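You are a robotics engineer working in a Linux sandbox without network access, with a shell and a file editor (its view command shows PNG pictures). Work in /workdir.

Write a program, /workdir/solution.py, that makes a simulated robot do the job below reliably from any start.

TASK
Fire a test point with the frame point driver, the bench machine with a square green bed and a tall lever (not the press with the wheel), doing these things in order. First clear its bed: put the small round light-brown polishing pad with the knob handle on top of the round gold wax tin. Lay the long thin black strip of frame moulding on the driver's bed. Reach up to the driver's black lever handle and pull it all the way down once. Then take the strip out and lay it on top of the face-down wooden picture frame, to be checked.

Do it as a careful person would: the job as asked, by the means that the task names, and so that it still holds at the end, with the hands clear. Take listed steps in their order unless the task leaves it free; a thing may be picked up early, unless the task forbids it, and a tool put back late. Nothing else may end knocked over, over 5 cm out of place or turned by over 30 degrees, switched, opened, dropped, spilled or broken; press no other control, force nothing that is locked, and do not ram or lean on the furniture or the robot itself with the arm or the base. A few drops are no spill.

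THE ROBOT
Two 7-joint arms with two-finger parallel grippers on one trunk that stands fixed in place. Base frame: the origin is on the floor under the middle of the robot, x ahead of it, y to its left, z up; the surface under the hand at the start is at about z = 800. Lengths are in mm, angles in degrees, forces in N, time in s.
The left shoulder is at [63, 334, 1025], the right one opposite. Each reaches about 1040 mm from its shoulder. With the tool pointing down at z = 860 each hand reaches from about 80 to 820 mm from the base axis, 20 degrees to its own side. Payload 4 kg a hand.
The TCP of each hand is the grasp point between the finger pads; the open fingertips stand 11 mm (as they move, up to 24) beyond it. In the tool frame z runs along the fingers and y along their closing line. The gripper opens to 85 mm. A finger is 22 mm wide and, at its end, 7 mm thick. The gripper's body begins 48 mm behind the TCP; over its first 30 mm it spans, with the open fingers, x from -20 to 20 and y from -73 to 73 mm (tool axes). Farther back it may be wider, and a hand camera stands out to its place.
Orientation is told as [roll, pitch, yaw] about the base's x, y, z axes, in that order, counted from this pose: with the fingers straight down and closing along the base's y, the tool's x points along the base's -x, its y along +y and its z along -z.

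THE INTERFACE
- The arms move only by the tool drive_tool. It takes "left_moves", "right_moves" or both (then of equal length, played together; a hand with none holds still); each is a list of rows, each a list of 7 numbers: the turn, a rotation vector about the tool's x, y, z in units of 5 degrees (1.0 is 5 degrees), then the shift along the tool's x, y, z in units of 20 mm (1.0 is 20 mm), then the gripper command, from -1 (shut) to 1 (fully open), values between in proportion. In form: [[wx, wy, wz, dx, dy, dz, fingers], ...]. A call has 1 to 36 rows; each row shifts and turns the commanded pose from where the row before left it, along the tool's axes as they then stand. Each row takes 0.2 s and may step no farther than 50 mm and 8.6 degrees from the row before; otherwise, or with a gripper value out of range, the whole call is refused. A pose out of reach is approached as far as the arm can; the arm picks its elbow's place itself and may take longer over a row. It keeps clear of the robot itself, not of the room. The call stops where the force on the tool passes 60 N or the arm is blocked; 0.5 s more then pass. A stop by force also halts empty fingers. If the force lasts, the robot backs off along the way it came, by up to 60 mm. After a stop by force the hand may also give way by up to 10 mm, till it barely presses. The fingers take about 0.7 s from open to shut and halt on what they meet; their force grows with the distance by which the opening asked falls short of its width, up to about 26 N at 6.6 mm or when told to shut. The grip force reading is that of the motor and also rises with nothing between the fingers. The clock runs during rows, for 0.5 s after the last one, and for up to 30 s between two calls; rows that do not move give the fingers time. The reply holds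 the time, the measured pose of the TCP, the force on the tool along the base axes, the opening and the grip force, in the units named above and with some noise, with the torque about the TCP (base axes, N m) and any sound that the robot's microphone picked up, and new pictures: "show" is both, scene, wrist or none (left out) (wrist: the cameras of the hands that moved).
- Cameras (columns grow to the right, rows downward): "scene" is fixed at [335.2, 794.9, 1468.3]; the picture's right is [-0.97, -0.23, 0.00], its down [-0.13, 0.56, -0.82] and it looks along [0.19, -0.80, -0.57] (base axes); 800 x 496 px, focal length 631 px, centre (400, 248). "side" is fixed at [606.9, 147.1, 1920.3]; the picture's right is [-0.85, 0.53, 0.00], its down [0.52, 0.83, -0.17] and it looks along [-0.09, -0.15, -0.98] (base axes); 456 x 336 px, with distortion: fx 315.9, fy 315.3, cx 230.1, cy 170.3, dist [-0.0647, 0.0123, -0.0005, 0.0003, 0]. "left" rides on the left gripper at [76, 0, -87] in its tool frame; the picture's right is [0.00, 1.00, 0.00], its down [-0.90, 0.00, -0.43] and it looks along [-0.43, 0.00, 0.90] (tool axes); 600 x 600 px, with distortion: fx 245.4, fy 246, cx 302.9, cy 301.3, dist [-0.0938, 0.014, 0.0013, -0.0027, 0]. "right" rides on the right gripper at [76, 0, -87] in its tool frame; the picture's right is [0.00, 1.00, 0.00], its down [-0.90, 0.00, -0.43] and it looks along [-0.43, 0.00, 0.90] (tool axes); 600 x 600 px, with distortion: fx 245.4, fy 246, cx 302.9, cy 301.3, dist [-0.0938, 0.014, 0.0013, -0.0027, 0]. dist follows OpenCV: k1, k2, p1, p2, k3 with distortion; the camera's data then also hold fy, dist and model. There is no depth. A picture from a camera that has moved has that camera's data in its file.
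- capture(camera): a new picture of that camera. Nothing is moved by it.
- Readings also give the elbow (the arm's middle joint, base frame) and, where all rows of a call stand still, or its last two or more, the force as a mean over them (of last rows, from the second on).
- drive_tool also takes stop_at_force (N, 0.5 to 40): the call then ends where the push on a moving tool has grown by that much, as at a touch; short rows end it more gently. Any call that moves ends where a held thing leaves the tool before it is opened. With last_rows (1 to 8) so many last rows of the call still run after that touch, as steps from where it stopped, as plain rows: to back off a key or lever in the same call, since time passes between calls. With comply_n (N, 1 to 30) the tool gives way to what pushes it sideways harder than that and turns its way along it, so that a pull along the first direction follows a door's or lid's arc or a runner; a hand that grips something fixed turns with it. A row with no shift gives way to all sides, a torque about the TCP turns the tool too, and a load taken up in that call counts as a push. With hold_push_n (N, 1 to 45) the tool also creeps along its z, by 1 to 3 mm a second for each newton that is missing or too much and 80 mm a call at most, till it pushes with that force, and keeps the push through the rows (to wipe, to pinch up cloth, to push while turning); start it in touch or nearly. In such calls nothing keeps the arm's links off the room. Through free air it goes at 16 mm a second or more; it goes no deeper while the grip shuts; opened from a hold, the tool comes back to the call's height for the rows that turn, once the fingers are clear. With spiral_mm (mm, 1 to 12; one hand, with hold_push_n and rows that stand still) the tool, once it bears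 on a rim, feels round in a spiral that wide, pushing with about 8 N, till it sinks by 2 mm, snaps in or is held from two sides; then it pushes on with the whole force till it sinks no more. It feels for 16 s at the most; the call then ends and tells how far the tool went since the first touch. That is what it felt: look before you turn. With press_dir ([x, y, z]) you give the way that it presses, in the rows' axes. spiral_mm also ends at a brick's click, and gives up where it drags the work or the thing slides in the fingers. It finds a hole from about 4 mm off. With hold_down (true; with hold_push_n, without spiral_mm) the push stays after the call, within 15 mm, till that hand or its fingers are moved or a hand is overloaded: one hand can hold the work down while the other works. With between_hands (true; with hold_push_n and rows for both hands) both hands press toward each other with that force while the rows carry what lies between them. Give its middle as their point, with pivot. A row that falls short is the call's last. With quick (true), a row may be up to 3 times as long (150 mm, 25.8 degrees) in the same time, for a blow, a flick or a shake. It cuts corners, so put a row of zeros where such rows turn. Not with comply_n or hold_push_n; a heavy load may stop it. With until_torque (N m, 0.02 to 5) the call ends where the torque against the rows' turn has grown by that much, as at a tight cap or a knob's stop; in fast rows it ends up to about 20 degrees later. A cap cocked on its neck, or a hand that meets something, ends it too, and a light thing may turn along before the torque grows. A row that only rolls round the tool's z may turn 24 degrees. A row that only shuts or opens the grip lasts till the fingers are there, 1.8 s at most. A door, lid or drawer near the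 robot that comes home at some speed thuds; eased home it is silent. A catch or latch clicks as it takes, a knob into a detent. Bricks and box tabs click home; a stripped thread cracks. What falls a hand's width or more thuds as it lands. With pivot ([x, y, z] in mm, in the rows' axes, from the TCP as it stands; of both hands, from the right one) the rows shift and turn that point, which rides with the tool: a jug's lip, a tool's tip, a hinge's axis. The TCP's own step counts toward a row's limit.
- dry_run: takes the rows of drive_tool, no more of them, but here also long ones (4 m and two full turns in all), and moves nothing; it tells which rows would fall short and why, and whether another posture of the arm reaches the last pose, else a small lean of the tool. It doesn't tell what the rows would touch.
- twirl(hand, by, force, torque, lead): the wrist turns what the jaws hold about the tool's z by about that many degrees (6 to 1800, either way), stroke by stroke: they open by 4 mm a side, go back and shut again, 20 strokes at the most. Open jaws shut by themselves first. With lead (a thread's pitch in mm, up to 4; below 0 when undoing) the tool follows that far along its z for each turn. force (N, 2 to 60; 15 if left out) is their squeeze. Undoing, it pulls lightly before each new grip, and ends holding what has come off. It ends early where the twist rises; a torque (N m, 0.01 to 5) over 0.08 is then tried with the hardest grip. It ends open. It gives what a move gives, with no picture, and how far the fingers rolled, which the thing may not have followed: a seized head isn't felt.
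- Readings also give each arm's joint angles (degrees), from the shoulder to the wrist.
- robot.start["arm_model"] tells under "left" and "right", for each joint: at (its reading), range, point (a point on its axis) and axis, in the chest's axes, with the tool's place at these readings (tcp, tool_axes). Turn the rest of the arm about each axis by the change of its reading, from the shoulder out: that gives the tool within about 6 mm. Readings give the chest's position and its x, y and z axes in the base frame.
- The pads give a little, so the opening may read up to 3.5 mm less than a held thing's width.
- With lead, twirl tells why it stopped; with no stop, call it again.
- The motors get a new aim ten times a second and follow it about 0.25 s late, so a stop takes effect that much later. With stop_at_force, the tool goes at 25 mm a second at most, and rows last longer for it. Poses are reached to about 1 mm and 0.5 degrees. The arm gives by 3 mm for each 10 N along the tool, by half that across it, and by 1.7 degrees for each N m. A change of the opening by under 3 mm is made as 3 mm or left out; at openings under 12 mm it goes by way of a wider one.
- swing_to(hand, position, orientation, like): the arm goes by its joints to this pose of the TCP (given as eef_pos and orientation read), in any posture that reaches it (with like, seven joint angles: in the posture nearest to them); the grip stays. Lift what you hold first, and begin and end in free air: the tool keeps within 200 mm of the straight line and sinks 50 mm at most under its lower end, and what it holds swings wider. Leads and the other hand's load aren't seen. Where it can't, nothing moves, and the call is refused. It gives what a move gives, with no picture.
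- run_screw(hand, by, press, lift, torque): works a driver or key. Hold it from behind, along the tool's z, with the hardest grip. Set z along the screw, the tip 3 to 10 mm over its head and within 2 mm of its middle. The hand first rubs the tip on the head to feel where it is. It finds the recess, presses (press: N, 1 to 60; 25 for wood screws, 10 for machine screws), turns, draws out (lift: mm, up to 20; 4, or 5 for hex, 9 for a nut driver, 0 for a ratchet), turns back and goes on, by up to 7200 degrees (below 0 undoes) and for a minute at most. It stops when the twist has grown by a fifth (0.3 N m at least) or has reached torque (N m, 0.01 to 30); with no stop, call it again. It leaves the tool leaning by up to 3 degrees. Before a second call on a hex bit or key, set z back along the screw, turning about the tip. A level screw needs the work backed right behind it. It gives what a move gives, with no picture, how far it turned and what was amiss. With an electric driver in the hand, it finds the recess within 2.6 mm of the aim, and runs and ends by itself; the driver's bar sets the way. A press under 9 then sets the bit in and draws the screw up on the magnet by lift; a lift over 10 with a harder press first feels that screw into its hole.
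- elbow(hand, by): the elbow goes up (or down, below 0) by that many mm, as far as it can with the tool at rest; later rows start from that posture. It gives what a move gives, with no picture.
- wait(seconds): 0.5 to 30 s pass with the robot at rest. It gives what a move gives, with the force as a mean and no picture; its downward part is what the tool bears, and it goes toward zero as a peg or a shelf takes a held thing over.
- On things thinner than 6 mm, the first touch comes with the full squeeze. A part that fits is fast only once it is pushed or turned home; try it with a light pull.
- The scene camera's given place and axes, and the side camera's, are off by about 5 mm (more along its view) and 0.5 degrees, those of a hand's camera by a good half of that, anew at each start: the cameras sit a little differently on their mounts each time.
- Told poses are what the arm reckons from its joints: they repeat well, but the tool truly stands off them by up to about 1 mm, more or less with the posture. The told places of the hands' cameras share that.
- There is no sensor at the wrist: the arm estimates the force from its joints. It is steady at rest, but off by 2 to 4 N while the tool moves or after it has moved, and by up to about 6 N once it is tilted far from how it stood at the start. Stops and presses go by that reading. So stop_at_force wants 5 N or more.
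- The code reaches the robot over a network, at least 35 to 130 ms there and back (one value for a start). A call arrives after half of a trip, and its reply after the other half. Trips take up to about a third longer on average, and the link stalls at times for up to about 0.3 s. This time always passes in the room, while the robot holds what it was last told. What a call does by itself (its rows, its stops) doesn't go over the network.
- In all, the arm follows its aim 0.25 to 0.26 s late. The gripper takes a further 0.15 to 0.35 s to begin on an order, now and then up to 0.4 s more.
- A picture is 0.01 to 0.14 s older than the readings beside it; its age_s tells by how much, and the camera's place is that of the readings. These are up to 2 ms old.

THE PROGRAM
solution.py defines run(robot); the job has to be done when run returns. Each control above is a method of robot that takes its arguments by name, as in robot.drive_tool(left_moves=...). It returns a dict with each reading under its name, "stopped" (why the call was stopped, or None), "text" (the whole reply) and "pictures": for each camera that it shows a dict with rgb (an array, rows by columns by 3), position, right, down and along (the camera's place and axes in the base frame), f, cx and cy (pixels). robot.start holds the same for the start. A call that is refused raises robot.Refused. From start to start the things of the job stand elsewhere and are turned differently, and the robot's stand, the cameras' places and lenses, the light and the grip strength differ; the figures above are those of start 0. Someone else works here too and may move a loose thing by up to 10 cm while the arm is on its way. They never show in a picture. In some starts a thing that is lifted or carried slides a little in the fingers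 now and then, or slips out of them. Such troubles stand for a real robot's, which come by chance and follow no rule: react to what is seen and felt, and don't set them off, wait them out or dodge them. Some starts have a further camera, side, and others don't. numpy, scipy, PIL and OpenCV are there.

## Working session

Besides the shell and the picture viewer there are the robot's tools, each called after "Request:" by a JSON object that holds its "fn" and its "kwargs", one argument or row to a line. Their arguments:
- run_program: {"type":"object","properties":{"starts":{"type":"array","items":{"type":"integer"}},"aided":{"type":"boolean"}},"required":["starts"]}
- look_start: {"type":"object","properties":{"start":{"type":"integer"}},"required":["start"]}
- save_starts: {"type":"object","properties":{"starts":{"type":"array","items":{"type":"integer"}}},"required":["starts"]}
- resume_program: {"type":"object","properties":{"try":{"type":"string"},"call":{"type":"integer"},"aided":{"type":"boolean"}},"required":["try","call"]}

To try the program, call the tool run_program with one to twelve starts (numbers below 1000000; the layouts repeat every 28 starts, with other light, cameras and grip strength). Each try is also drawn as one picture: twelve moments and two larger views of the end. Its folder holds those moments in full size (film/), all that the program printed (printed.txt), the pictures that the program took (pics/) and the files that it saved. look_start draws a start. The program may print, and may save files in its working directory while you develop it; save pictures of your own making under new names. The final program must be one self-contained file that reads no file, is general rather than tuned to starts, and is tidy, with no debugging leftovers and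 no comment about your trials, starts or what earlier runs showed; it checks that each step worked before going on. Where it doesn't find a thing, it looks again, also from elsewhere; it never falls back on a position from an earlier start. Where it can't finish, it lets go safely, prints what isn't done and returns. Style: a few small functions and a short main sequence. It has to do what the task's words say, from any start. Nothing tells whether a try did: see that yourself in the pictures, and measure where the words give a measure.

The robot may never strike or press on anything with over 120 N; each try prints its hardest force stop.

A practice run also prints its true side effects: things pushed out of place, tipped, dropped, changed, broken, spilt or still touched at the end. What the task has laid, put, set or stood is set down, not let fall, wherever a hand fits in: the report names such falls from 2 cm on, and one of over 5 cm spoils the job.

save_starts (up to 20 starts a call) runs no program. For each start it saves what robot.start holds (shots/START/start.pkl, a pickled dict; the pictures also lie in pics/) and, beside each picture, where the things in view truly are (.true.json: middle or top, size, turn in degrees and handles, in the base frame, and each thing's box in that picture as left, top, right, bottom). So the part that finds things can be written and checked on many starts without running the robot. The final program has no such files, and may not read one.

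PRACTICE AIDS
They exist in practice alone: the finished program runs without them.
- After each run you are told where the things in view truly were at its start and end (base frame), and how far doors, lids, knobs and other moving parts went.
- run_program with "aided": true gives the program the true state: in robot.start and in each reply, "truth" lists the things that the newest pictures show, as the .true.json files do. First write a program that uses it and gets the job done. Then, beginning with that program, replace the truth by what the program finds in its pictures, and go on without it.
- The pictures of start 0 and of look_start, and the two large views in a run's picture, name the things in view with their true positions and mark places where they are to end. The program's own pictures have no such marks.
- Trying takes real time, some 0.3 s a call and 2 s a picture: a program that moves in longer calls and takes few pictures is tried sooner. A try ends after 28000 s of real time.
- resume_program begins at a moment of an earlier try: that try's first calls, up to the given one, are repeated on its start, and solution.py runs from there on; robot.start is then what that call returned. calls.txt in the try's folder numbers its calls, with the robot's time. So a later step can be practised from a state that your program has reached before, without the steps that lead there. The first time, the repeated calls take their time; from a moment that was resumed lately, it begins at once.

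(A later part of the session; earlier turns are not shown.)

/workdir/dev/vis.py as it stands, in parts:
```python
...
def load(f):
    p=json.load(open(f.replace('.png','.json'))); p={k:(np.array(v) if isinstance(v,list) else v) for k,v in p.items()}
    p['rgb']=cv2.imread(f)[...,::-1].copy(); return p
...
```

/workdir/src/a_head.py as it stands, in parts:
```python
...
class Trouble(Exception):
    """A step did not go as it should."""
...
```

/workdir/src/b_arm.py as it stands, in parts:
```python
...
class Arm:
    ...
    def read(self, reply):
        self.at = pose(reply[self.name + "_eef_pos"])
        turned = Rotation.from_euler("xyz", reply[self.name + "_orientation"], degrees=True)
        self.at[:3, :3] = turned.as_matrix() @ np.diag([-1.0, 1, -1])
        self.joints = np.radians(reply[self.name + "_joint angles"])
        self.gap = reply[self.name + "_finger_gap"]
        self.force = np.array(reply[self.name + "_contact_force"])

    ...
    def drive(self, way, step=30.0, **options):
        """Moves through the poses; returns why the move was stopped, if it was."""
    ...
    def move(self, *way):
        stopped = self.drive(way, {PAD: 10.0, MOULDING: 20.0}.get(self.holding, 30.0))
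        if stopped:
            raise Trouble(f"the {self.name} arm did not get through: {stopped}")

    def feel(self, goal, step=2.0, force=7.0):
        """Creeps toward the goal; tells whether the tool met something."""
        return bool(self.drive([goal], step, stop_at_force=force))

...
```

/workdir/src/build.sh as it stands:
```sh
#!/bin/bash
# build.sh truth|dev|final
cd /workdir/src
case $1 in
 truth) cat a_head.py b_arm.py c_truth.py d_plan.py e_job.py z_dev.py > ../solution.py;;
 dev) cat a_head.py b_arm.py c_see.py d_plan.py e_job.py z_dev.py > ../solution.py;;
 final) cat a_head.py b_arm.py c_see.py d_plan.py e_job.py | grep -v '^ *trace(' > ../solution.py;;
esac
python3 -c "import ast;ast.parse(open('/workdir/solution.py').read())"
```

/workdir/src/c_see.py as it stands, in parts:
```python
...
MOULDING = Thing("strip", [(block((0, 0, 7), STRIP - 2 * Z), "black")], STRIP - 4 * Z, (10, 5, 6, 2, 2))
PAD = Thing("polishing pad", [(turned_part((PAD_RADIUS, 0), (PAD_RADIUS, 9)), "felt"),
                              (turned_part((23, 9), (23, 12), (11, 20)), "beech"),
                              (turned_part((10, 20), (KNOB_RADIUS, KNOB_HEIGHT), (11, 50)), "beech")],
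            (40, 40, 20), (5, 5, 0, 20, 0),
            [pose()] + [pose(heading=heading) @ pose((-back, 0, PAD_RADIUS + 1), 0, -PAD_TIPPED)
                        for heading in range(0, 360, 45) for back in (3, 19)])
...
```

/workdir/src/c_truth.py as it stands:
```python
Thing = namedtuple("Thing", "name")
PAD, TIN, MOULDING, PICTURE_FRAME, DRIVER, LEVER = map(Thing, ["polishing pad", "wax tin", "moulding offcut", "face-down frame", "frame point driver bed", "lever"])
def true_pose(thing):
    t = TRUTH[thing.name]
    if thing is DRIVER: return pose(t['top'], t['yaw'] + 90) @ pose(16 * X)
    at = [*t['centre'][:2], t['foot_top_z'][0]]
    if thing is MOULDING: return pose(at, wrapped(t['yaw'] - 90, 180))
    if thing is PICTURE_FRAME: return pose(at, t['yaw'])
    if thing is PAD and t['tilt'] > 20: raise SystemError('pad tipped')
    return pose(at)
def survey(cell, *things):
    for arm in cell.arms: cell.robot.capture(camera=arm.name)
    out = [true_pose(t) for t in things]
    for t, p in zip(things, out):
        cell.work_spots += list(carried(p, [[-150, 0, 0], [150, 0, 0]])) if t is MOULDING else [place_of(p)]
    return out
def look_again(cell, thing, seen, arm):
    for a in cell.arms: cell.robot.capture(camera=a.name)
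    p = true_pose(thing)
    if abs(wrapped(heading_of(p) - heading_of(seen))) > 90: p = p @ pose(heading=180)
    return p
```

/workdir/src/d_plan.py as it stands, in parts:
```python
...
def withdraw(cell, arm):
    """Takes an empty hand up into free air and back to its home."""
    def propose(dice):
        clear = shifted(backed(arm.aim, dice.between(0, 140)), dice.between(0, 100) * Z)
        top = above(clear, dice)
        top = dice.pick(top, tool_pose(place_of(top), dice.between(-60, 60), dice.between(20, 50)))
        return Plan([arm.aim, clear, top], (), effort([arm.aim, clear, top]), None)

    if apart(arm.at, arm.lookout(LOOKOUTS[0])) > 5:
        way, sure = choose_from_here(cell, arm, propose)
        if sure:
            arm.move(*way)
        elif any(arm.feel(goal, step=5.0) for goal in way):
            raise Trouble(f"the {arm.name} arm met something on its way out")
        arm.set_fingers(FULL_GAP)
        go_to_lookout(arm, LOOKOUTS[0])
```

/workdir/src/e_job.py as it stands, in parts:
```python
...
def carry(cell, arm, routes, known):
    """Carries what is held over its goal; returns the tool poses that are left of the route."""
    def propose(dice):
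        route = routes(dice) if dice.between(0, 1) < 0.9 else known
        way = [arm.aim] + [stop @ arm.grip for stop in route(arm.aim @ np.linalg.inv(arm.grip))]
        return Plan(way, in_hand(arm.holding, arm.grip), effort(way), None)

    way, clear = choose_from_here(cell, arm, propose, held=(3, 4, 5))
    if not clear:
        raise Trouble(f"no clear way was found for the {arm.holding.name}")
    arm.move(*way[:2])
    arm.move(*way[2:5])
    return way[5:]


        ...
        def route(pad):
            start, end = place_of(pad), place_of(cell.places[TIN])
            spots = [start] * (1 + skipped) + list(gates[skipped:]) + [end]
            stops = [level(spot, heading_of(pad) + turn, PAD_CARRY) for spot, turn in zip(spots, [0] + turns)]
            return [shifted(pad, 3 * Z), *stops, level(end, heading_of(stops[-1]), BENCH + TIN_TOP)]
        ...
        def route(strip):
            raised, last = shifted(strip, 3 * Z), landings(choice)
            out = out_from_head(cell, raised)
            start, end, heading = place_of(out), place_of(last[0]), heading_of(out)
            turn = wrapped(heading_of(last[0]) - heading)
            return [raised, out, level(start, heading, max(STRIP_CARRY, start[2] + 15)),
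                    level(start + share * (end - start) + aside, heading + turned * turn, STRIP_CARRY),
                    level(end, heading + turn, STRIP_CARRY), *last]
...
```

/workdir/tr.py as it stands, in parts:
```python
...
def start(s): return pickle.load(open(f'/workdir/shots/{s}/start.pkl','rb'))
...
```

Request:
{"fn": "run_program", "kwargs": {
  "starts": [212,213,214,215,216,217,218,219,220,221,222,223]
}}

```text
start 212: the program ran to its end; ended at 255 s after 111 calls; force stops 0; side effects: none; picture: runs/030_start212/film.png
truly, at the start (base frame, mm): polishing pad middle [410.0, -150.0, 847.0], turned 90.0 degrees; wax tin middle [780.0, -100.0, 808.0], turned 90.0 degrees; moulding offcut middle [598.0, 311.0, 808.0], turned 90.0 degrees; frame point driver bed top [469.0, -120.0, 822.0], turned -90.0 degrees; frame point driver lever middle [525.0, -120.0, 1050.0], turned to -0.0 degrees (shut 0.0, open 62.0); face-down frame middle [400.0, 150.0, 808.0], turned -88.0 degrees; book press wheel middle [460.0, -507.0, 1024.0], turned to 0.0 degrees (shut 0.0, open 1800.0); frame point driver ram middle [532.0, -120.0, 863.0], slid to -0.0 (shut 0.0, open 30.0)
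truly, at the end (base frame, mm): polishing pad middle [782.0, -98.0, 838.0], turned 118.0 degrees; wax tin middle [780.0, -100.0, 808.0], turned 90.0 degrees; moulding offcut middle [400.0, 154.0, 824.0], turned -34.0 degrees; frame point driver bed top [469.0, -120.0, 822.0], turned -90.0 degrees; frame point driver lever middle [525.0, -120.0, 1050.0], turned to -0.0 degrees (shut 0.0, open 62.0); face-down frame middle [400.0, 150.0, 808.0], turned -88.0 degrees; book press wheel middle [460.0, -507.0, 1024.0], turned to 0.0 degrees (shut 0.0, open 1800.0)
truly, parts that move: frame point driver lever turns from 0 (shut) to 62 (open) degrees: -0 at the start, -0 to 62 on the way, -0 at the end; book press wheel turns from 0 (shut) to 1800 (open) degrees: 0 at the start, 0 to 0 on the way, 0 at the end; frame point driver ram slides from 0 (shut) to 30 (open) mm: -0 at the start, -0 to 14.3 on the way, -0 at the end; book press platen slides from 0 (shut) to 60 (open) mm: -0 at the start, -0 to -0 on the way, -0 at the end; bag sealer arm turns from 0 (shut) to 28 (open) degrees: -0 at the start, -0 to -0 on the way, -0 at the end; bag sealer power switch turns from -7 (shut) to 7 (open) degrees: -7 at the start, -7 to -7 on the way, -7 at the end
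Done: the point is fired, the pad is on the tin and the strip lies on the frame.

start 213: the program ran to its end; ended at 251 s after 112 calls; force stops 0; side effects: none; picture: runs/030_start213/film.png
truly, at the start (base frame, mm): polishing pad middle [460.0, -250.0, 847.0], turned 90.0 degrees; wax tin middle [830.0, -200.0, 808.0], turned 90.0 degrees; moulding offcut middle [648.0, 211.0, 808.0], turned 90.0 degrees; frame point driver bed top [519.0, -220.0, 822.0], turned -90.0 degrees; frame point driver lever middle [575.0, -220.0, 1050.0], turned to -0.0 degrees (shut 0.0, open 62.0); face-down frame middle [450.0, 50.0, 808.0], turned -88.0 degrees; bag sealer arm middle [524.0, 588.0, 959.0], turned to -0.0 degrees (shut 0.0, open 28.0); warped book middle [470.0, 330.0, 815.0], turned -90.0 degrees; bag sealer power switch middle [450.0, 542.0, 870.0], turned to -7.0 degrees (shut -7.0, open 7.0); warped book middle [690.0, 330.0, 815.0], turned -86.0 degrees; bag sealer middle [530.0, 630.0, 847.0], turned -90.0 degrees
truly, at the end (base frame, mm): polishing pad middle [830.0, -199.0, 838.0], turned 127.0 degrees; wax tin middle [830.0, -200.0, 808.0], turned 90.0 degrees; moulding offcut middle [449.0, 51.0, 824.0], turned -35.0 degrees; frame point driver bed top [519.0, -220.0, 822.0], turned -90.0 degrees; frame point driver lever middle [575.0, -220.0, 1050.0], turned to -0.0 degrees (shut 0.0, open 62.0); face-down frame middle [450.0, 50.0, 808.0], turned -88.0 degrees
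truly, parts that move: frame point driver lever turns from 0 (shut) to 62 (open) degrees: -0 at the start, -0 to 62 on the way, -0 at the end; bag sealer arm turns from 0 (shut) to 28 (open) degrees: -0 at the start, -0 to -0 on the way, -0 at the end; bag sealer power switch turns from -7 (shut) to 7 (open) degrees: -7 at the start, -7 to -7 on the way, -7 at the end; frame point driver ram slides from 0 (shut) to 30 (open) mm: -0 at the start, -0 to 14.3 on the way, -0 at the end; book press wheel turns from 0 (shut) to 1800 (open) degrees: 0 at the start, 0 to 0 on the way, 0 at the end; book press platen slides from 0 (shut) to 60 (open) mm: -0 at the start, -0 to -0 on the way, -0 at the end
Done: the point is fired, the pad is on the tin and the strip lies on the frame.

start 214: the program ran to its end; ended at 382 s after 152 calls; force stops 0; side effects: none; picture: runs/030_start214/film.png
truly, at the start (base frame, mm): polishing pad middle [360.0, -250.0, 847.0], turned 90.0 degrees; wax tin middle [730.0, -200.0, 808.0], turned 90.0 degrees; moulding offcut middle [548.0, 211.0, 808.0], turned 90.0 degrees; frame point driver bed top [419.0, -220.0, 822.0], turned -90.0 degrees; frame point driver lever middle [475.0, -220.0, 1050.0], turned to -0.0 degrees (shut 0.0, open 62.0); face-down frame middle [350.0, 50.0, 808.0], turned -88.0 degrees; bag sealer arm middle [424.0, 588.0, 959.0], turned to -0.0 degrees (shut 0.0, open 28.0); warped book middle [370.0, 330.0, 815.0], turned -90.0 degrees; bag sealer power switch middle [350.0, 542.0, 870.0], turned to -7.0 degrees (shut -7.0, open 7.0); warped book middle [590.0, 330.0, 815.0], turned -86.0 degrees; bag sealer middle [430.0, 630.0, 847.0], turned -90.0 degrees; frame point driver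 ram middle [482.0, -220.0, 863.0], slid to -0.0 (shut 0.0, open 30.0)
truly, at the end (base frame, mm): polishing pad middle [736.0, -200.0, 838.0], turned 124.0 degrees; wax tin middle [730.0, -200.0, 808.0], turned 90.0 degrees; moulding offcut middle [349.0, 50.0, 824.0], turned -31.0 degrees; frame point driver bed top [420.0, -229.0, 822.0], turned -89.0 degrees; frame point driver lever middle [476.0, -228.0, 1050.0], turned to -0.0 degrees (shut 0.0, open 62.0); face-down frame middle [350.0, 50.0, 808.0], turned -88.0 degrees; book press wheel middle [410.0, -607.0, 1024.0], turned to 0.0 degrees (shut 0.0, open 1800.0); frame point driver ram middle [482.0, -228.0, 863.0], slid to -0.0 (shut 0.0, open 30.0)
truly, parts that move: frame point driver lever turns from 0 (shut) to 62 (open) degrees: -0 at the start, -0 to 62 on the way, -0 at the end; bag sealer arm turns from 0 (shut) to 28 (open) degrees: -0 at the start, -0 to -0 on the way, -0 at the end; bag sealer power switch turns from -7 (shut) to 7 (open) degrees: -7 at the start, -7 to -7 on the way, -7 at the end; frame point driver ram slides from 0 (shut) to 30 (open) mm: -0 at the start, -0 to 14.3 on the way, -0 at the end; book press wheel turns from 0 (shut) to 1800 (open) degrees: 0 at the start, 0 to 0 on the way, 0 at the end; book press platen slides from 0 (shut) to 60 (open) mm: -0 at the start, -0 to -0 on the way, -0 at the end
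clear bed: the polishing pad slipped out of the fingers
load strip: the strip slipped out of the fingers
load strip: the strip has moved
Done: the point is fired, the pad is on the tin and the strip lies on the frame.

start 215: the program ran to its end; ended at 323 s after 145 calls; force stops 0; side effects: none; picture: runs/030_start215/film.png
truly, at the start (base frame, mm): polishing pad middle [410.0, -200.0, 847.0], turned 90.0 degrees; wax tin middle [780.0, -150.0, 808.0], turned 90.0 degrees; moulding offcut middle [598.0, 261.0, 808.0], turned 90.0 degrees; frame point driver bed top [469.0, -170.0, 822.0], turned -90.0 degrees; frame point driver lever middle [525.0, -170.0, 1050.0], turned to -0.0 degrees (shut 0.0, open 62.0); face-down frame middle [400.0, 100.0, 808.0], turned -88.0 degrees; frame point driver ram middle [532.0, -170.0, 863.0], slid to -0.0 (shut 0.0, open 30.0)
truly, at the end (base frame, mm): polishing pad middle [785.0, -152.0, 838.0], turned 111.0 degrees; wax tin middle [780.0, -150.0, 808.0], turned 90.0 degrees; moulding offcut middle [400.0, 107.0, 824.0], turned -34.0 degrees; frame point driver bed top [469.0, -170.0, 822.0], turned -90.0 degrees; frame point driver lever middle [525.0, -170.0, 1050.0], turned to -0.0 degrees (shut 0.0, open 62.0); face-down frame middle [400.0, 100.0, 808.0], turned -88.0 degrees; book press wheel middle [460.0, -557.0, 1024.0], turned to 0.0 degrees (shut 0.0, open 1800.0)
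truly, parts that move: frame point driver lever turns from 0 (shut) to 62 (open) degrees: -0 at the start, -0 to 62 on the way, -0 at the end; frame point driver ram slides from 0 (shut) to 30 (open) mm: -0 at the start, -0 to 14.3 on the way, -0 at the end; book press wheel turns from 0 (shut) to 1800 (open) degrees: 0 at the start, 0 to 0 on the way, 0 at the end; book press platen slides from 0 (shut) to 60 (open) mm: -0 at the start, -0 to -0 on the way, -0 at the end; bag sealer arm turns from 0 (shut) to 28 (open) degrees: -0 at the start, -0 to -0 on the way, -0 at the end; bag sealer power switch turns from -7 (shut) to 7 (open) degrees: -7 at the start, -7 to -7 on the way, -7 at the end
unload strip: the strip slipped out of the fingers
unload strip: the strip slipped out of the fingers
Done: the point is fired, the pad is on the tin and the strip lies on the frame.

start 216: the program ran to its end; ended at 303 s after 120 calls; force stops 0; side effects: none; picture: runs/030_start216/film.png
truly, at the start (base frame, mm): polishing pad middle [410.0, -250.0, 847.0], turned 90.0 degrees; wax tin middle [780.0, -200.0, 808.0], turned 90.0 degrees; moulding offcut middle [598.0, 211.0, 808.0], turned 90.0 degrees; frame point driver bed top [469.0, -220.0, 822.0], turned -90.0 degrees; frame point driver lever middle [525.0, -220.0, 1050.0], turned to -0.0 degrees (shut 0.0, open 62.0); face-down frame middle [400.0, 50.0, 808.0], turned -88.0 degrees
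truly, at the end (base frame, mm): polishing pad middle [784.0, -199.0, 838.0], turned 59.0 degrees; wax tin middle [780.0, -200.0, 808.0], turned 90.0 degrees; moulding offcut middle [397.0, 51.0, 824.0], turned -34.0 degrees; frame point driver bed top [469.0, -220.0, 822.0], turned -90.0 degrees; frame point driver lever middle [525.0, -220.0, 1050.0], turned to -0.0 degrees (shut 0.0, open 62.0); face-down frame middle [400.0, 50.0, 808.0], turned -88.0 degrees
truly, parts that move: frame point driver lever turns from 0 (shut) to 62 (open) degrees: -0 at the start, -0 to 62 on the way, -0 at the end; bag sealer arm turns from 0 (shut) to 28 (open) degrees: -0 at the start, -0 to -0 on the way, -0 at the end; frame point driver ram slides from 0 (shut) to 30 (open) mm: -0 at the start, -0 to 14.3 on the way, -0 at the end; book press wheel turns from 0 (shut) to 1800 (open) degrees: 0 at the start, 0 to 0 on the way, 0 at the end; book press platen slides from 0 (shut) to 60 (open) mm: -0 at the start, -0 to -0 on the way, -0 at the end; bag sealer power switch turns from -7 (shut) to 7 (open) degrees: -7 at the start, -7 to -7 on the way, -7 at the end
clear bed: the polishing pad has moved
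Done: the point is fired, the pad is on the tin and the strip lies on the frame.

start 217: the program ran to its end; ended at 296 s after 120 calls; force stops 0; side effects: none; picture: runs/030_start217/film.png
truly, at the start (base frame, mm): polishing pad middle [410.0, -250.0, 847.0], turned 90.0 degrees; wax tin middle [780.0, -200.0, 808.0], turned 90.0 degrees; moulding offcut middle [598.0, 211.0, 808.0], turned 90.0 degrees; frame point driver bed top [469.0, -220.0, 822.0], turned -90.0 degrees; frame point driver lever middle [525.0, -220.0, 1050.0], turned to -0.0 degrees (shut 0.0, open 62.0); face-down frame middle [400.0, 50.0, 808.0], turned -88.0 degrees; warped book middle [420.0, 330.0, 815.0], turned -90.0 degrees; bag sealer arm middle [474.0, 588.0, 959.0], turned to -0.0 degrees (shut 0.0, open 28.0); bag sealer power switch middle [400.0, 542.0, 870.0], turned to -7.0 degrees (shut -7.0, open 7.0); warped book middle [640.0, 330.0, 815.0], turned -86.0 degrees; bag sealer middle [480.0, 630.0, 847.0], turned -90.0 degrees
truly, at the end (base frame, mm): polishing pad middle [782.0, -199.0, 838.0], turned 123.0 degrees; wax tin middle [780.0, -200.0, 808.0], turned 90.0 degrees; moulding offcut middle [401.0, 50.0, 824.0], turned -36.0 degrees; frame point driver bed top [469.0, -220.0, 822.0], turned -90.0 degrees; frame point driver lever middle [525.0, -220.0, 1050.0], turned to -0.0 degrees (shut 0.0, open 62.0); face-down frame middle [400.0, 50.0, 808.0], turned -88.0 degrees
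truly, parts that move: frame point driver lever turns from 0 (shut) to 62 (open) degrees: -0 at the start, -0 to 62 on the way, -0 at the end; bag sealer arm turns from 0 (shut) to 28 (open) degrees: -0 at the start, -0 to -0 on the way, -0 at the end; bag sealer power switch turns from -7 (shut) to 7 (open) degrees: -7 at the start, -7 to -7 on the way, -7 at the end; frame point driver ram slides from 0 (shut) to 30 (open) mm: -0 at the start, -0 to 14.3 on the way, -0 at the end; book press wheel turns from 0 (shut) to 1800 (open) degrees: 0 at the start, 0 to 0 on the way, 0 at the end; book press platen slides from 0 (shut) to 60 (open) mm: -0 at the start, -0 to -0 on the way, -0 at the end
clear bed: the polishing pad has moved
Done: the point is fired, the pad is on the tin and the strip lies on the frame.

start 218: the program ran to its end; ended at 258 s after 111 calls; force stops 0; side effects: none; picture: runs/030_start218/film.png
truly, at the start (base frame, mm): polishing pad middle [410.0, -250.0, 847.0], turned 90.0 degrees; wax tin middle [780.0, -200.0, 808.0], turned 90.0 degrees; moulding offcut middle [598.0, 211.0, 808.0], turned 90.0 degrees; frame point driver bed top [469.0, -220.0, 822.0], turned -90.0 degrees; frame point driver lever middle [525.0, -220.0, 1050.0], turned to -0.0 degrees (shut 0.0, open 62.0); face-down frame middle [400.0, 50.0, 808.0], turned -88.0 degrees; warped book middle [420.0, 330.0, 815.0], turned -90.0 degrees; bag sealer arm middle [474.0, 588.0, 959.0], turned to -0.0 degrees (shut 0.0, open 28.0); bag sealer power switch middle [400.0, 542.0, 870.0], turned to -7.0 degrees (shut -7.0, open 7.0); warped book middle [640.0, 330.0, 815.0], turned -86.0 degrees; bag sealer middle [480.0, 630.0, 847.0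], turned -90.0 degrees
truly, at the end (base frame, mm): polishing pad middle [781.0, -200.0, 838.0], turned 112.0 degrees; wax tin middle [780.0, -200.0, 808.0], turned 90.0 degrees; moulding offcut middle [398.0, 48.0, 824.0], turned -35.0 degrees; frame point driver bed top [469.0, -220.0, 822.0], turned -90.0 degrees; frame point driver lever middle [525.0, -220.0, 1050.0], turned to -0.0 degrees (shut 0.0, open 62.0); face-down frame middle [400.0, 50.0, 808.0], turned -88.0 degrees
truly, parts that move: frame point driver lever turns from 0 (shut) to 62 (open) degrees: -0 at the start, -0 to 62 on the way, -0 at the end; bag sealer arm turns from 0 (shut) to 28 (open) degrees: -0 at the start, -0 to -0 on the way, -0 at the end; bag sealer power switch turns from -7 (shut) to 7 (open) degrees: -7 at the start, -7 to -7 on the way, -7 at the end; frame point driver ram slides from 0 (shut) to 30 (open) mm: -0 at the start, -0 to 14.3 on the way, -0 at the end; book press wheel turns from 0 (shut) to 1800 (open) degrees: 0 at the start, 0 to 0 on the way, 0 at the end; book press platen slides from 0 (shut) to 60 (open) mm: -0 at the start, -0 to -0 on the way, -0 at the end
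Done: the point is fired, the pad is on the tin and the strip lies on the frame.

start 219: the program ran to its end; ended at 352 s after 139 calls; force stops 0; side effects: none; picture: runs/030_start219/film.png
truly, at the start (base frame, mm): polishing pad middle [510.0, -300.0, 847.0], turned 90.0 degrees; wax tin middle [880.0, -250.0, 808.0], turned 90.0 degrees; moulding offcut middle [698.0, 161.0, 808.0], turned 90.0 degrees; frame point driver bed top [569.0, -270.0, 822.0], turned -90.0 degrees; frame point driver lever middle [625.0, -270.0, 1050.0], turned to -0.0 degrees (shut 0.0, open 62.0); face-down frame middle [500.0, 0.0, 808.0], turned -88.0 degrees; bag sealer power switch middle [500.0, 492.0, 870.0], turned to -7.0 degrees (shut -7.0, open 7.0); bag sealer arm middle [574.0, 538.0, 959.0], turned to -0.0 degrees (shut 0.0, open 28.0); warped book middle [520.0, 280.0, 815.0], turned -90.0 degrees; bag sealer middle [580.0, 580.0, 847.0], turned -90.0 degrees
truly, at the end (base frame, mm): polishing pad middle [882.0, -250.0, 838.0], turned 107.0 degrees; wax tin middle [880.0, -250.0, 808.0], turned 90.0 degrees; moulding offcut middle [504.0, 4.0, 824.0], turned -33.0 degrees; frame point driver bed top [569.0, -270.0, 822.0], turned -90.0 degrees; frame point driver lever middle [625.0, -270.0, 1050.0], turned to -0.0 degrees (shut 0.0, open 62.0); face-down frame middle [500.0, 0.0, 808.0], turned -88.0 degrees
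truly, parts that move: frame point driver lever turns from 0 (shut) to 62 (open) degrees: -0 at the start, -0 to 62 on the way, -0 at the end; bag sealer power switch turns from -7 (shut) to 7 (open) degrees: -7 at the start, -7 to -7 on the way, -7 at the end; bag sealer arm turns from 0 (shut) to 28 (open) degrees: -0 at the start, -0 to -0 on the way, -0 at the end; frame point driver ram slides from 0 (shut) to 30 (open) mm: -0 at the start, -0 to 14.3 on the way, -0 at the end; book press wheel turns from 0 (shut) to 1800 (open) degrees: 0 at the start, 0 to 0 on the way, 0 at the end; book press platen slides from 0 (shut) to 60 (open) mm: -0 at the start, -0 to -0 on the way, -0 at the end
unload strip: the strip slipped out of the fingers
unload strip: the strip has moved
Done: the point is fired, the pad is on the tin and the strip lies on the frame.

start 220: the program ran to its end; ended at 257 s after 112 calls; force stops 0; side effects: none; picture: runs/030_start220/film.png
truly, at the start (base frame, mm): polishing pad middle [410.0, -250.0, 847.0], turned 90.0 degrees; wax tin middle [780.0, -200.0, 808.0], turned 90.0 degrees; moulding offcut middle [598.0, 211.0, 808.0], turned 90.0 degrees; frame point driver bed top [469.0, -220.0, 822.0], turned -90.0 degrees; frame point driver lever middle [525.0, -220.0, 1050.0], turned to -0.0 degrees (shut 0.0, open 62.0); face-down frame middle [400.0, 50.0, 808.0], turned -88.0 degrees
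truly, at the end (base frame, mm): polishing pad middle [784.0, -201.0, 838.0], turned 113.0 degrees; wax tin middle [780.0, -200.0, 808.0], turned 90.0 degrees; moulding offcut middle [402.0, 51.0, 824.0], turned -34.0 degrees; frame point driver bed top [469.0, -220.0, 822.0], turned -90.0 degrees; frame point driver lever middle [525.0, -220.0, 1050.0], turned to -0.0 degrees (shut 0.0, open 62.0); face-down frame middle [400.0, 50.0, 808.0], turned -88.0 degrees
truly, parts that move: frame point driver lever turns from 0 (shut) to 62 (open) degrees: -0 at the start, -0 to 62 on the way, -0 at the end; bag sealer arm turns from 0 (shut) to 28 (open) degrees: -0 at the start, -0 to -0 on the way, -0 at the end; frame point driver ram slides from 0 (shut) to 30 (open) mm: -0 at the start, -0 to 14.3 on the way, -0 at the end; book press wheel turns from 0 (shut) to 1800 (open) degrees: 0 at the start, 0 to 0 on the way, 0 at the end; book press platen slides from 0 (shut) to 60 (open) mm: -0 at the start, -0 to -0 on the way, -0 at the end; bag sealer power switch turns from -7 (shut) to 7 (open) degrees: -7 at the start, -7 to -7 on the way, -7 at the end
Done: the point is fired, the pad is on the tin and the strip lies on the frame.

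start 221: the program ran to its end; ended at 424 s after 161 calls; force stops 0; side effects: none; picture: runs/030_start221/film.png
truly, at the start (base frame, mm): polishing pad middle [460.0, -250.0, 847.0], turned 90.0 degrees; wax tin middle [830.0, -200.0, 808.0], turned 90.0 degrees; moulding offcut middle [648.0, 211.0, 808.0], turned 90.0 degrees; frame point driver bed top [519.0, -220.0, 822.0], turned -90.0 degrees; frame point driver lever middle [575.0, -220.0, 1050.0], turned to -0.0 degrees (shut 0.0, open 62.0); face-down frame middle [450.0, 50.0, 808.0], turned -88.0 degrees
truly, at the end (base frame, mm): polishing pad middle [835.0, -201.0, 838.0], turned 127.0 degrees; wax tin middle [830.0, -200.0, 808.0], turned 90.0 degrees; moulding offcut middle [449.0, 51.0, 824.0], turned -33.0 degrees; frame point driver bed top [519.0, -220.0, 822.0], turned -90.0 degrees; frame point driver lever middle [575.0, -220.0, 1050.0], turned to -0.0 degrees (shut 0.0, open 62.0); face-down frame middle [450.0, 50.0, 808.0], turned -88.0 degrees
truly, parts that move: frame point driver lever turns from 0 (shut) to 62 (open) degrees: -0 at the start, -0 to 62 on the way, -0 at the end; bag sealer arm turns from 0 (shut) to 28 (open) degrees: -0 at the start, -0 to -0 on the way, -0 at the end; frame point driver ram slides from 0 (shut) to 30 (open) mm: -0 at the start, -0 to 14.3 on the way, -0 at the end; book press wheel turns from 0 (shut) to 1800 (open) degrees: 0 at the start, 0 to 0 on the way, 0 at the end; book press platen slides from 0 (shut) to 60 (open) mm: -0 at the start, -0 to -0 on the way, -0 at the end; bag sealer power switch turns from -7 (shut) to 7 (open) degrees: -7 at the start, -7 to -7 on the way, -7 at the end
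load strip: the strip slipped out of the fingers
load strip: no clear way was found for the strip
unload strip: the strip slipped out of the fingers
Done: the point is fired, the pad is on the tin and the strip lies on the frame.

start 222: the program ran to its end; ended at 371 s after 142 calls; force stops 0; side effects: none; picture: runs/030_start222/film.png
truly, at the start (base frame, mm): polishing pad middle [410.0, -300.0, 847.0], turned 90.0 degrees; wax tin middle [780.0, -250.0, 808.0], turned 90.0 degrees; moulding offcut middle [598.0, 161.0, 808.0], turned 90.0 degrees; frame point driver bed top [469.0, -270.0, 822.0], turned -90.0 degrees; frame point driver lever middle [525.0, -270.0, 1050.0], turned to -0.0 degrees (shut 0.0, open 62.0); face-down frame middle [400.0, 0.0, 808.0], turned -88.0 degrees; bag sealer arm middle [474.0, 538.0, 959.0], turned to -0.0 degrees (shut 0.0, open 28.0); bag sealer power switch middle [400.0, 492.0, 870.0], turned to -7.0 degrees (shut -7.0, open 7.0); warped book middle [420.0, 280.0, 815.0], turned -90.0 degrees; bag sealer middle [480.0, 580.0, 847.0], turned -90.0 degrees; warped book middle [640.0, 280.0, 815.0], turned -86.0 degrees
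truly, at the end (base frame, mm): polishing pad middle [781.0, -249.0, 838.0], turned 107.0 degrees; wax tin middle [780.0, -250.0, 808.0], turned 90.0 degrees; moulding offcut middle [399.0, 1.0, 824.0], turned -36.0 degrees; frame point driver bed top [469.0, -270.0, 822.0], turned -90.0 degrees; frame point driver lever middle [525.0, -270.0, 1050.0], turned to -0.0 degrees (shut 0.0, open 62.0); face-down frame middle [400.0, 0.0, 808.0], turned -88.0 degrees
truly, parts that move: frame point driver lever turns from 0 (shut) to 62 (open) degrees: -0 at the start, -0 to 62 on the way, -0 at the end; bag sealer arm turns from 0 (shut) to 28 (open) degrees: -0 at the start, -0 to -0 on the way, -0 at the end; bag sealer power switch turns from -7 (shut) to 7 (open) degrees: -7 at the start, -7 to -7 on the way, -7 at the end; frame point driver ram slides from 0 (shut) to 30 (open) mm: -0 at the start, -0 to 14.3 on the way, -0 at the end; book press wheel turns from 0 (shut) to 1800 (open) degrees: 0 at the start, 0 to 0 on the way, 0 at the end; book press platen slides from 0 (shut) to 60 (open) mm: -0 at the start, -0 to -0 on the way, -0 at the end
load strip: the strip has moved
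load strip: the fingers missed the strip
Done: the point is fired, the pad is on the tin and the strip lies on the frame.

start 223: the program ran to its end; ended at 365 s after 145 calls; force stops 0; side effects: none; picture: runs/030_start223/film.png
truly, at the start (base frame, mm): polishing pad middle [410.0, -350.0, 847.0], turned 90.0 degrees; wax tin middle [780.0, -300.0, 808.0], turned 90.0 degrees; moulding offcut middle [598.0, 111.0, 808.0], turned 90.0 degrees; frame point driver bed top [469.0, -320.0, 822.0], turned -90.0 degrees; frame point driver lever middle [525.0, -320.0, 1050.0], turned to -0.0 degrees (shut 0.0, open 62.0); face-down frame middle [400.0, -50.0, 808.0], turned -88.0 degrees; bag sealer arm middle [474.0, 488.0, 959.0], turned to -0.0 degrees (shut 0.0, open 28.0); bag sealer power switch middle [400.0, 442.0, 870.0], turned to -7.0 degrees (shut -7.0, open 7.0); warped book middle [420.0, 230.0, 815.0], turned -90.0 degrees; bag sealer middle [480.0, 530.0, 847.0], turned -90.0 degrees; warped book middle [640.0, 230.0, 815.0], turned -86.0 degrees
truly, at the end (base frame, mm): polishing pad middle [783.0, -297.0, 838.0], turned 106.0 degrees; wax tin middle [780.0, -300.0, 808.0], turned 90.0 degrees; moulding offcut middle [400.0, -47.0, 824.0], turned -34.0 degrees; frame point driver bed top [469.0, -320.0, 822.0], turned -90.0 degrees; frame point driver lever middle [525.0, -320.0, 1050.0], turned to -0.0 degrees (shut 0.0, open 62.0); face-down frame middle [400.0, -50.0, 808.0], turned -88.0 degrees; bag sealer arm middle [474.0, 488.0, 959.0], turned to -0.0 degrees (shut 0.0, open 28.0)
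truly, parts that move: frame point driver lever turns from 0 (shut) to 62 (open) degrees: -0 at the start, -0 to 62 on the way, -0 at the end; bag sealer arm turns from 0 (shut) to 28 (open) degrees: -0 at the start, -0 to -0 on the way, -0 at the end; bag sealer power switch turns from -7 (shut) to 7 (open) degrees: -7 at the start, -7 to -7 on the way, -7 at the end; frame point driver ram slides from 0 (shut) to 30 (open) mm: -0 at the start, -0 to 14.3 on the way, -0 at the end; book press wheel turns from 0 (shut) to 1800 (open) degrees: 0 at the start, 0 to 0 on the way, 0 at the end; book press platen slides from 0 (shut) to 60 (open) mm: -0 at the start, -0 to -0 on the way, -0 at the end
load strip: the strip slipped out of the fingers
load strip: the strip slipped out of the fingers
Done: the point is fired, the pad is on the tin and the strip lies on the frame.
```

```bash
cd /workdir && cmp solution.py runs/030_start214/solution.py && echo "solution.py is the tried build"; cat runs/030_start214/printed.txt; ls runs/030_start214/film | tr '\n' ' '; ls runs/030_start214/pics | grep png | tr '\n' ' '
```

```text
solution.py is the tried build
clear bed: the polishing pad slipped out of the fingers
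load strip: the strip slipped out of the fingers
load strip: the strip has moved
Done: the point is fired, the pad is on the tin and the strip lies on the frame.
00_0s.png 01_27s.png 02_53s.png 03_73s.png 04_102s.png 05_127s.png 06_152s.png 07_210s.png 08_254s.png 09_307s.png 10_344s.png 11_382s.png 000_left.png 000_right.png 000_scene.png 000_side.png 001_left.png 005_left.png 007_left.png 010_left.png 011_right.png 015_right.png 017_right.png 020_right.png 021_left.png 022_right.png 023_left.png 024_left.png 025_right.png 030_right.png 044_left.png 045_right.png 050_right.png 059_right.png 068_left.png 069_right.png 070_left.png 071_right.png 076_left.png 091_left.png 092_right.png 097_left.png 102_left.png 103_right.png 108_left.png 128_left.png 129_right.png 154_left.png 155_right.png 160_left.png 169_left.png 177_left.png 178_right.png 179_left.png 181_right.png 
```

View /workdir/runs/030_start214/film.png

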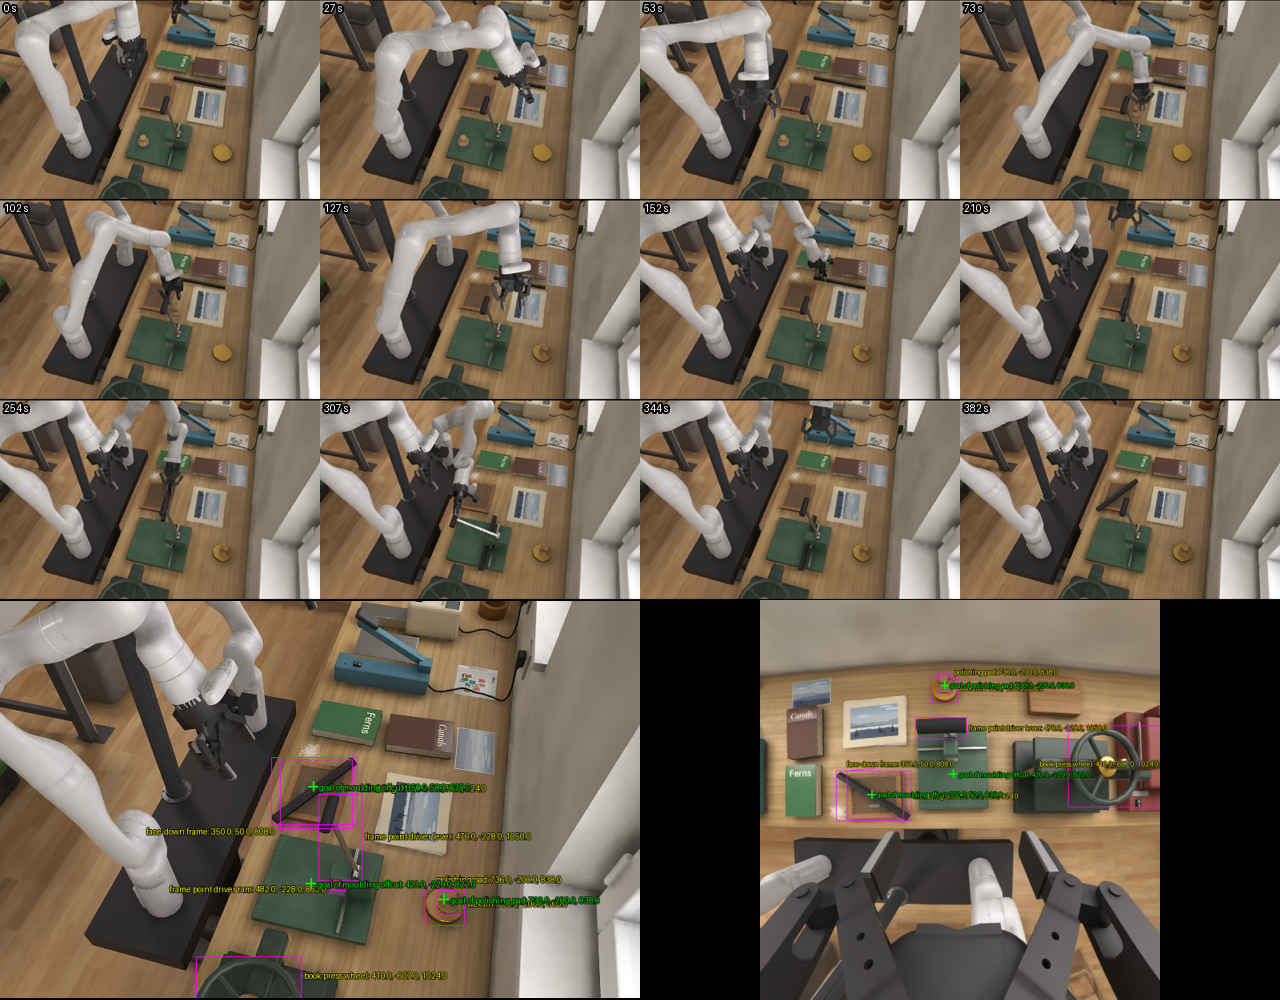

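```bash
cd /workdir/runs/030_start214/pics && python3 - <<'E'
import cv2,json,numpy as np
ref=None; tiles=[]
for n in ['022','025','045','069','071','092','103','129','155','178','181']:
    im=cv2.imread(f'{n}_right.png'); c=json.load(open(f'{n}_right.json'))
    R=np.array([c['right'],c['down'],c['along']]); K=np.array([[c['f'],0,c['cx']],[0,c['fy'],c['cy']],[0,0,1]])
    gx,gy=np.meshgrid(np.arange(620,270,-1.),np.arange(0,-400,-1.),indexing='ij')
    P=(np.dstack([gx,gy,822+0*gx]).reshape(-1,3)-c['position'])@R.T
    uv=cv2.projectPoints(P,np.zeros(3),np.zeros(3),K,np.array(c['dist']))[0].reshape(*gx.shape,2).astype(np.float32)
    top=cv2.remap(im,uv,None,cv2.INTER_LINEAR).astype(float)
    g=(top[...,1]>top[...,2]+3)[260:300].mean(0)>.6
    ys=-np.flatnonzero(g); ys=ys[ys>-375]
    print(n,'bed y from',ys.max(),'to',ys.min()); tiles.append(cv2.resize(top.astype(np.uint8),None,fx=.6,fy=.6))
cv2.imwrite('/tmp/a.png',np.vstack([np.hstack(tiles[1:6]),np.hstack(tiles[6:11])]))
E
```

```text
022 bed y from -100 to -337
025 bed y from -100 to -337
045 bed y from -100 to -338
069 bed y from -100 to -338
071 bed y from -100 to -338
092 bed y from -111 to -348
103 bed y from -111 to -348
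129 bed y from -111 to -348
155 bed y from -111 to -348
178 bed y from -111 to -348
181 bed y from -111 to -348
```

View /tmp/a.png

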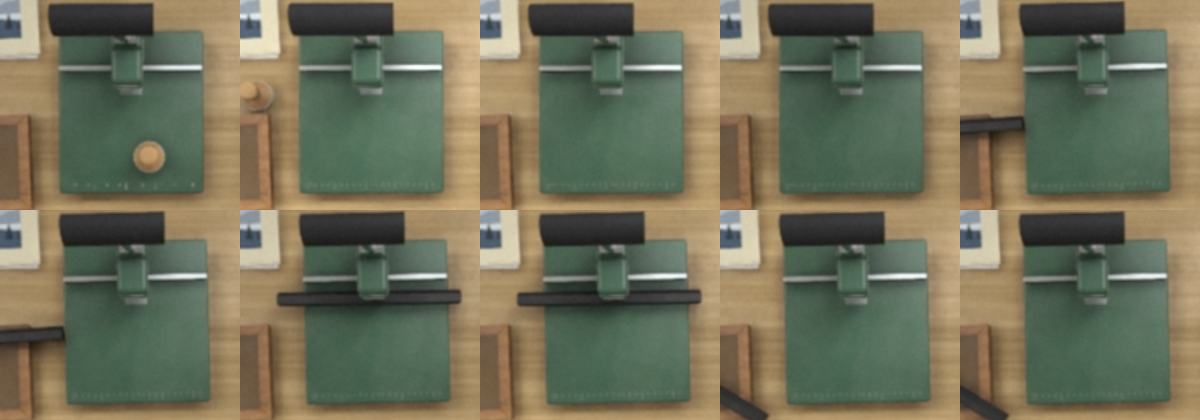

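```bash
cd /workdir && sed -n 60,84p runs/030_start214/calls.txt | tr '\n' ';'; src/build.sh dev
```

```text
60 148.4 s drive_tool;61 148.4 s capture;62 149.9 s drive_tool;63 152.4 s drive_tool;64 154.7 s drive_tool;65 155.4 s drive_tool;66 156.6 s drive_tool;67 158.6 s drive_tool;68 164.1 s drive_tool;69 165.3 s drive_tool;70 168.9 s drive_tool;71 170.7 s drive_tool;72 174.3 s swing_to;73 174.3 s capture;74 174.4 s capture;75 209.9 s swing_to;76 211.2 s drive_tool;77 214.3 s drive_tool;78 214.4 s capture;79 218.8 s drive_tool;80 220.3 s drive_tool;81 225.8 s swing_to;82 225.9 s capture;83 226.2 s capture;84 240.7 s swing_to;
```

Request:
{"fn": "run_program", "kwargs": {
  "starts": [214],
  "aided": true
}}

```text
start 214: the program ran to its end; ended at 333 s after 139 calls; force stops 0; side effects: none; picture: runs/031_start214/film.png
truly, at the start (base frame, mm): polishing pad middle [360.0, -250.0, 847.0], turned 90.0 degrees; wax tin middle [730.0, -200.0, 808.0], turned 90.0 degrees; moulding offcut middle [548.0, 211.0, 808.0], turned 90.0 degrees; frame point driver bed top [419.0, -220.0, 822.0], turned -90.0 degrees; frame point driver lever middle [475.0, -220.0, 1050.0], turned to -0.0 degrees (shut 0.0, open 62.0); face-down frame middle [350.0, 50.0, 808.0], turned -88.0 degrees; bag sealer arm middle [424.0, 588.0, 959.0], turned to -0.0 degrees (shut 0.0, open 28.0); warped book middle [370.0, 330.0, 815.0], turned -90.0 degrees; bag sealer power switch middle [350.0, 542.0, 870.0], turned to -7.0 degrees (shut -7.0, open 7.0); warped book middle [590.0, 330.0, 815.0], turned -86.0 degrees; bag sealer middle [430.0, 630.0, 847.0], turned -90.0 degrees; frame point driver ram middle [482.0, -220.0, 863.0], slid to -0.0 (shut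 0.0, open 30.0)
truly, at the end (base frame, mm): polishing pad middle [737.0, -201.0, 838.0], turned 88.0 degrees; wax tin middle [730.0, -200.0, 808.0], turned 90.0 degrees; moulding offcut middle [346.0, 50.0, 824.0], turned -35.0 degrees; frame point driver bed top [419.0, -220.0, 822.0], turned -90.0 degrees; frame point driver lever middle [475.0, -220.0, 1050.0], turned to -0.0 degrees (shut 0.0, open 62.0); face-down frame middle [350.0, 50.0, 808.0], turned -88.0 degrees; book press wheel middle [410.0, -607.0, 1024.0], turned to 0.0 degrees (shut 0.0, open 1800.0); frame point driver ram middle [482.0, -220.0, 863.0], slid to -0.0 (shut 0.0, open 30.0)
truly, parts that move: frame point driver lever turns from 0 (shut) to 62 (open) degrees: -0 at the start, -0 to 62 on the way, -0 at the end; bag sealer arm turns from 0 (shut) to 28 (open) degrees: -0 at the start, -0 to -0 on the way, -0 at the end; bag sealer power switch turns from -7 (shut) to 7 (open) degrees: -7 at the start, -7 to -7 on the way, -7 at the end; frame point driver ram slides from 0 (shut) to 30 (open) mm: -0 at the start, -0 to 14.3 on the way, -0 at the end; book press wheel turns from 0 (shut) to 1800 (open) degrees: 0 at the start, 0 to 0 on the way, 0 at the end; book press platen slides from 0 (shut) to 60 (open) mm: -0 at the start, -0 to -0 on the way, -0 at the end
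clear bed: the polishing pad has moved
unload strip: the strip slipped out of the fingers
Done: the point is fired, the pad is on the tin and the strip lies on the frame.
```

```bash
cd /workdir && cat > solution.py <<'E'
def run(robot):
    print(robot.start["stopped"]); print({k: v for k, v in robot.start.items() if k.startswith("left_") and "joint" not in k})
    print([l for l in robot.start["text"].split("\n") if "heard" in l or "sound" in l])
E
```

```text
(no output)
```

Request:
{"fn": "resume_program", "kwargs": {
  "try": "030_start214",
  "call": 68
}}

```text
start 214: the program ran to its end; ended at 164 s after 0 calls; force stops 0; side effects: none; picture: runs/032_start214/film.png
truly, at the start (base frame, mm): polishing pad middle [360.0, -250.0, 847.0], turned 90.0 degrees; wax tin middle [730.0, -200.0, 808.0], turned 90.0 degrees; moulding offcut middle [548.0, 211.0, 808.0], turned 90.0 degrees; frame point driver bed top [419.0, -220.0, 822.0], turned -90.0 degrees; frame point driver lever middle [475.0, -220.0, 1050.0], turned to -0.0 degrees (shut 0.0, open 62.0); face-down frame middle [350.0, 50.0, 808.0], turned -88.0 degrees; bag sealer arm middle [424.0, 588.0, 959.0], turned to -0.0 degrees (shut 0.0, open 28.0); warped book middle [370.0, 330.0, 815.0], turned -90.0 degrees; bag sealer power switch middle [350.0, 542.0, 870.0], turned to -7.0 degrees (shut -7.0, open 7.0); warped book middle [590.0, 330.0, 815.0], turned -86.0 degrees; bag sealer middle [430.0, 630.0, 847.0], turned -90.0 degrees; frame point driver ram middle [482.0, -220.0, 863.0], slid to -0.0 (shut 0.0, open 30.0)
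truly, at the end (base frame, mm): polishing pad middle [736.0, -200.0, 838.0], turned 124.0 degrees; wax tin middle [730.0, -200.0, 808.0], turned 90.0 degrees; moulding offcut middle [409.0, 40.0, 824.0], turned 4.0 degrees; frame point driver bed top [420.0, -229.0, 822.0], turned -89.0 degrees; frame point driver lever middle [476.0, -228.0, 1050.0], turned to -0.0 degrees (shut 0.0, open 62.0); face-down frame middle [350.0, 50.0, 808.0], turned -88.0 degrees; print on board middle [620.0, 60.0, 804.0], turned -87.0 degrees; heat-glue mounting board middle [620.0, 60.0, 801.0], turned -90.0 degrees; frame point driver middle [436.0, -229.0, 852.0], turned -89.0 degrees; frame point driver ram middle [482.0, -228.0, 863.0], slid to -0.0 (shut 0.0, open 30.0); warped book middle [370.0, 330.0, 815.0], turned -90.0 degrees; warped book middle [590.0, 330.0, 815.0], turned -86.0 degrees; book press wheel middle [410.0, -607.0, 1024.0], turned to 0.0 degrees (shut 0.0, open 1800.0)
truly, parts that move: frame point driver lever turns from 0 (shut) to 62 (open) degrees: -0 at the start, -0 to -0 on the way, -0 at the end; bag sealer arm turns from 0 (shut) to 28 (open) degrees: -0 at the start, -0 to -0 on the way, -0 at the end; bag sealer power switch turns from -7 (shut) to 7 (open) degrees: -7 at the start, -7 to -7 on the way, -7 at the end; frame point driver ram slides from 0 (shut) to 30 (open) mm: -0 at the start, -0 to -0 on the way, -0 at the end; book press wheel turns from 0 (shut) to 1800 (open) degrees: 0 at the start, 0 to 0 on the way, 0 at the end; book press platen slides from 0 (shut) to 60 (open) mm: -0 at the start, -0 to -0 on the way, -0 at the end
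stopped in row 25 (left hand): the held thing left the tool; the commanded pose is now the measured one
{'left_eef_pos': [410.7, 16.7, 871.8], 'left_orientation': [0.1, 22.4, 90.2], 'left_contact_force': [0.8, 1.3, -0.8], 'left_ft_torque': [-0.02, 0.18, -0.09], 'left_finger_gap': 0.0, 'left_finger_force': 20.1, 'left_elbow': [352.2, 398.0, 1319.9]}
[]
```

```bash
cd /workdir && python3 - <<'E'
def sub(p,a,b):
    s=open(p).read(); assert s.count(a)==1,(p,a); open(p,'w').write(s.replace(a,b))
sub('src/b_arm.py',"self.drive(way, {PAD: 10.0, MOULDING: 20.0}.get(self.holding, 30.0))","self.drive(way, 10.0 if self.holding else 30.0)")
sub('src/b_arm.py','''    def feel(self, goal, step=2.0, force=7.0):
        """Creeps toward the goal; tells whether the tool met something."""
        return bool(self.drive([goal], step, stop_at_force=force))''','''    def feel(self, *way, step=2.0, force=7.0):
        """Creeps through the poses; tells whether the tool met something."""
        return bool(self.drive(way, step, stop_at_force=force))''')
sub('src/d_plan.py',"elif any(arm.feel(goal, step=5.0) for goal in way):","elif arm.feel(*way, step=5.0):")
sub('src/e_job.py','''    """Carries what is held over its goal; returns the tool poses that are left of the route."""''','''    """Carries what is held over its goal, by feel, as it may sag; returns the tool poses left of the route."""''')
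sub('src/e_job.py',"""    arm.move(*way[2:5])
""","""    if arm.feel(*way[2:5], step=12.0, force=10.0):
        raise Trouble(f"the {arm.holding.name} met something on its way")
""")
E
src/build.sh dev && grep -n "\.feel(" solution.py | cut -c1-130
```

```text
823:        elif arm.feel(*way, step=5.0):
889:    if arm.feel(*way[2:5], step=12.0, force=10.0):
896:    return arm.feel(shifted(goal, 8 * Z), step=5.0) or arm.feel(shifted(goal, -beyond * Z))
923:            arm.feel(shifted(arm.aim, -80 * Z), step=3.0)
937:    if arm.feel(grasp, step=4.0):
1113:    if arm.feel(shifted(end, 4 * Z), step=5.0):
1115:    arm.feel(shifted(arm.aim, -8 * Z))
1170:    if arm.feel(plan.way[2], step=5.0):
```

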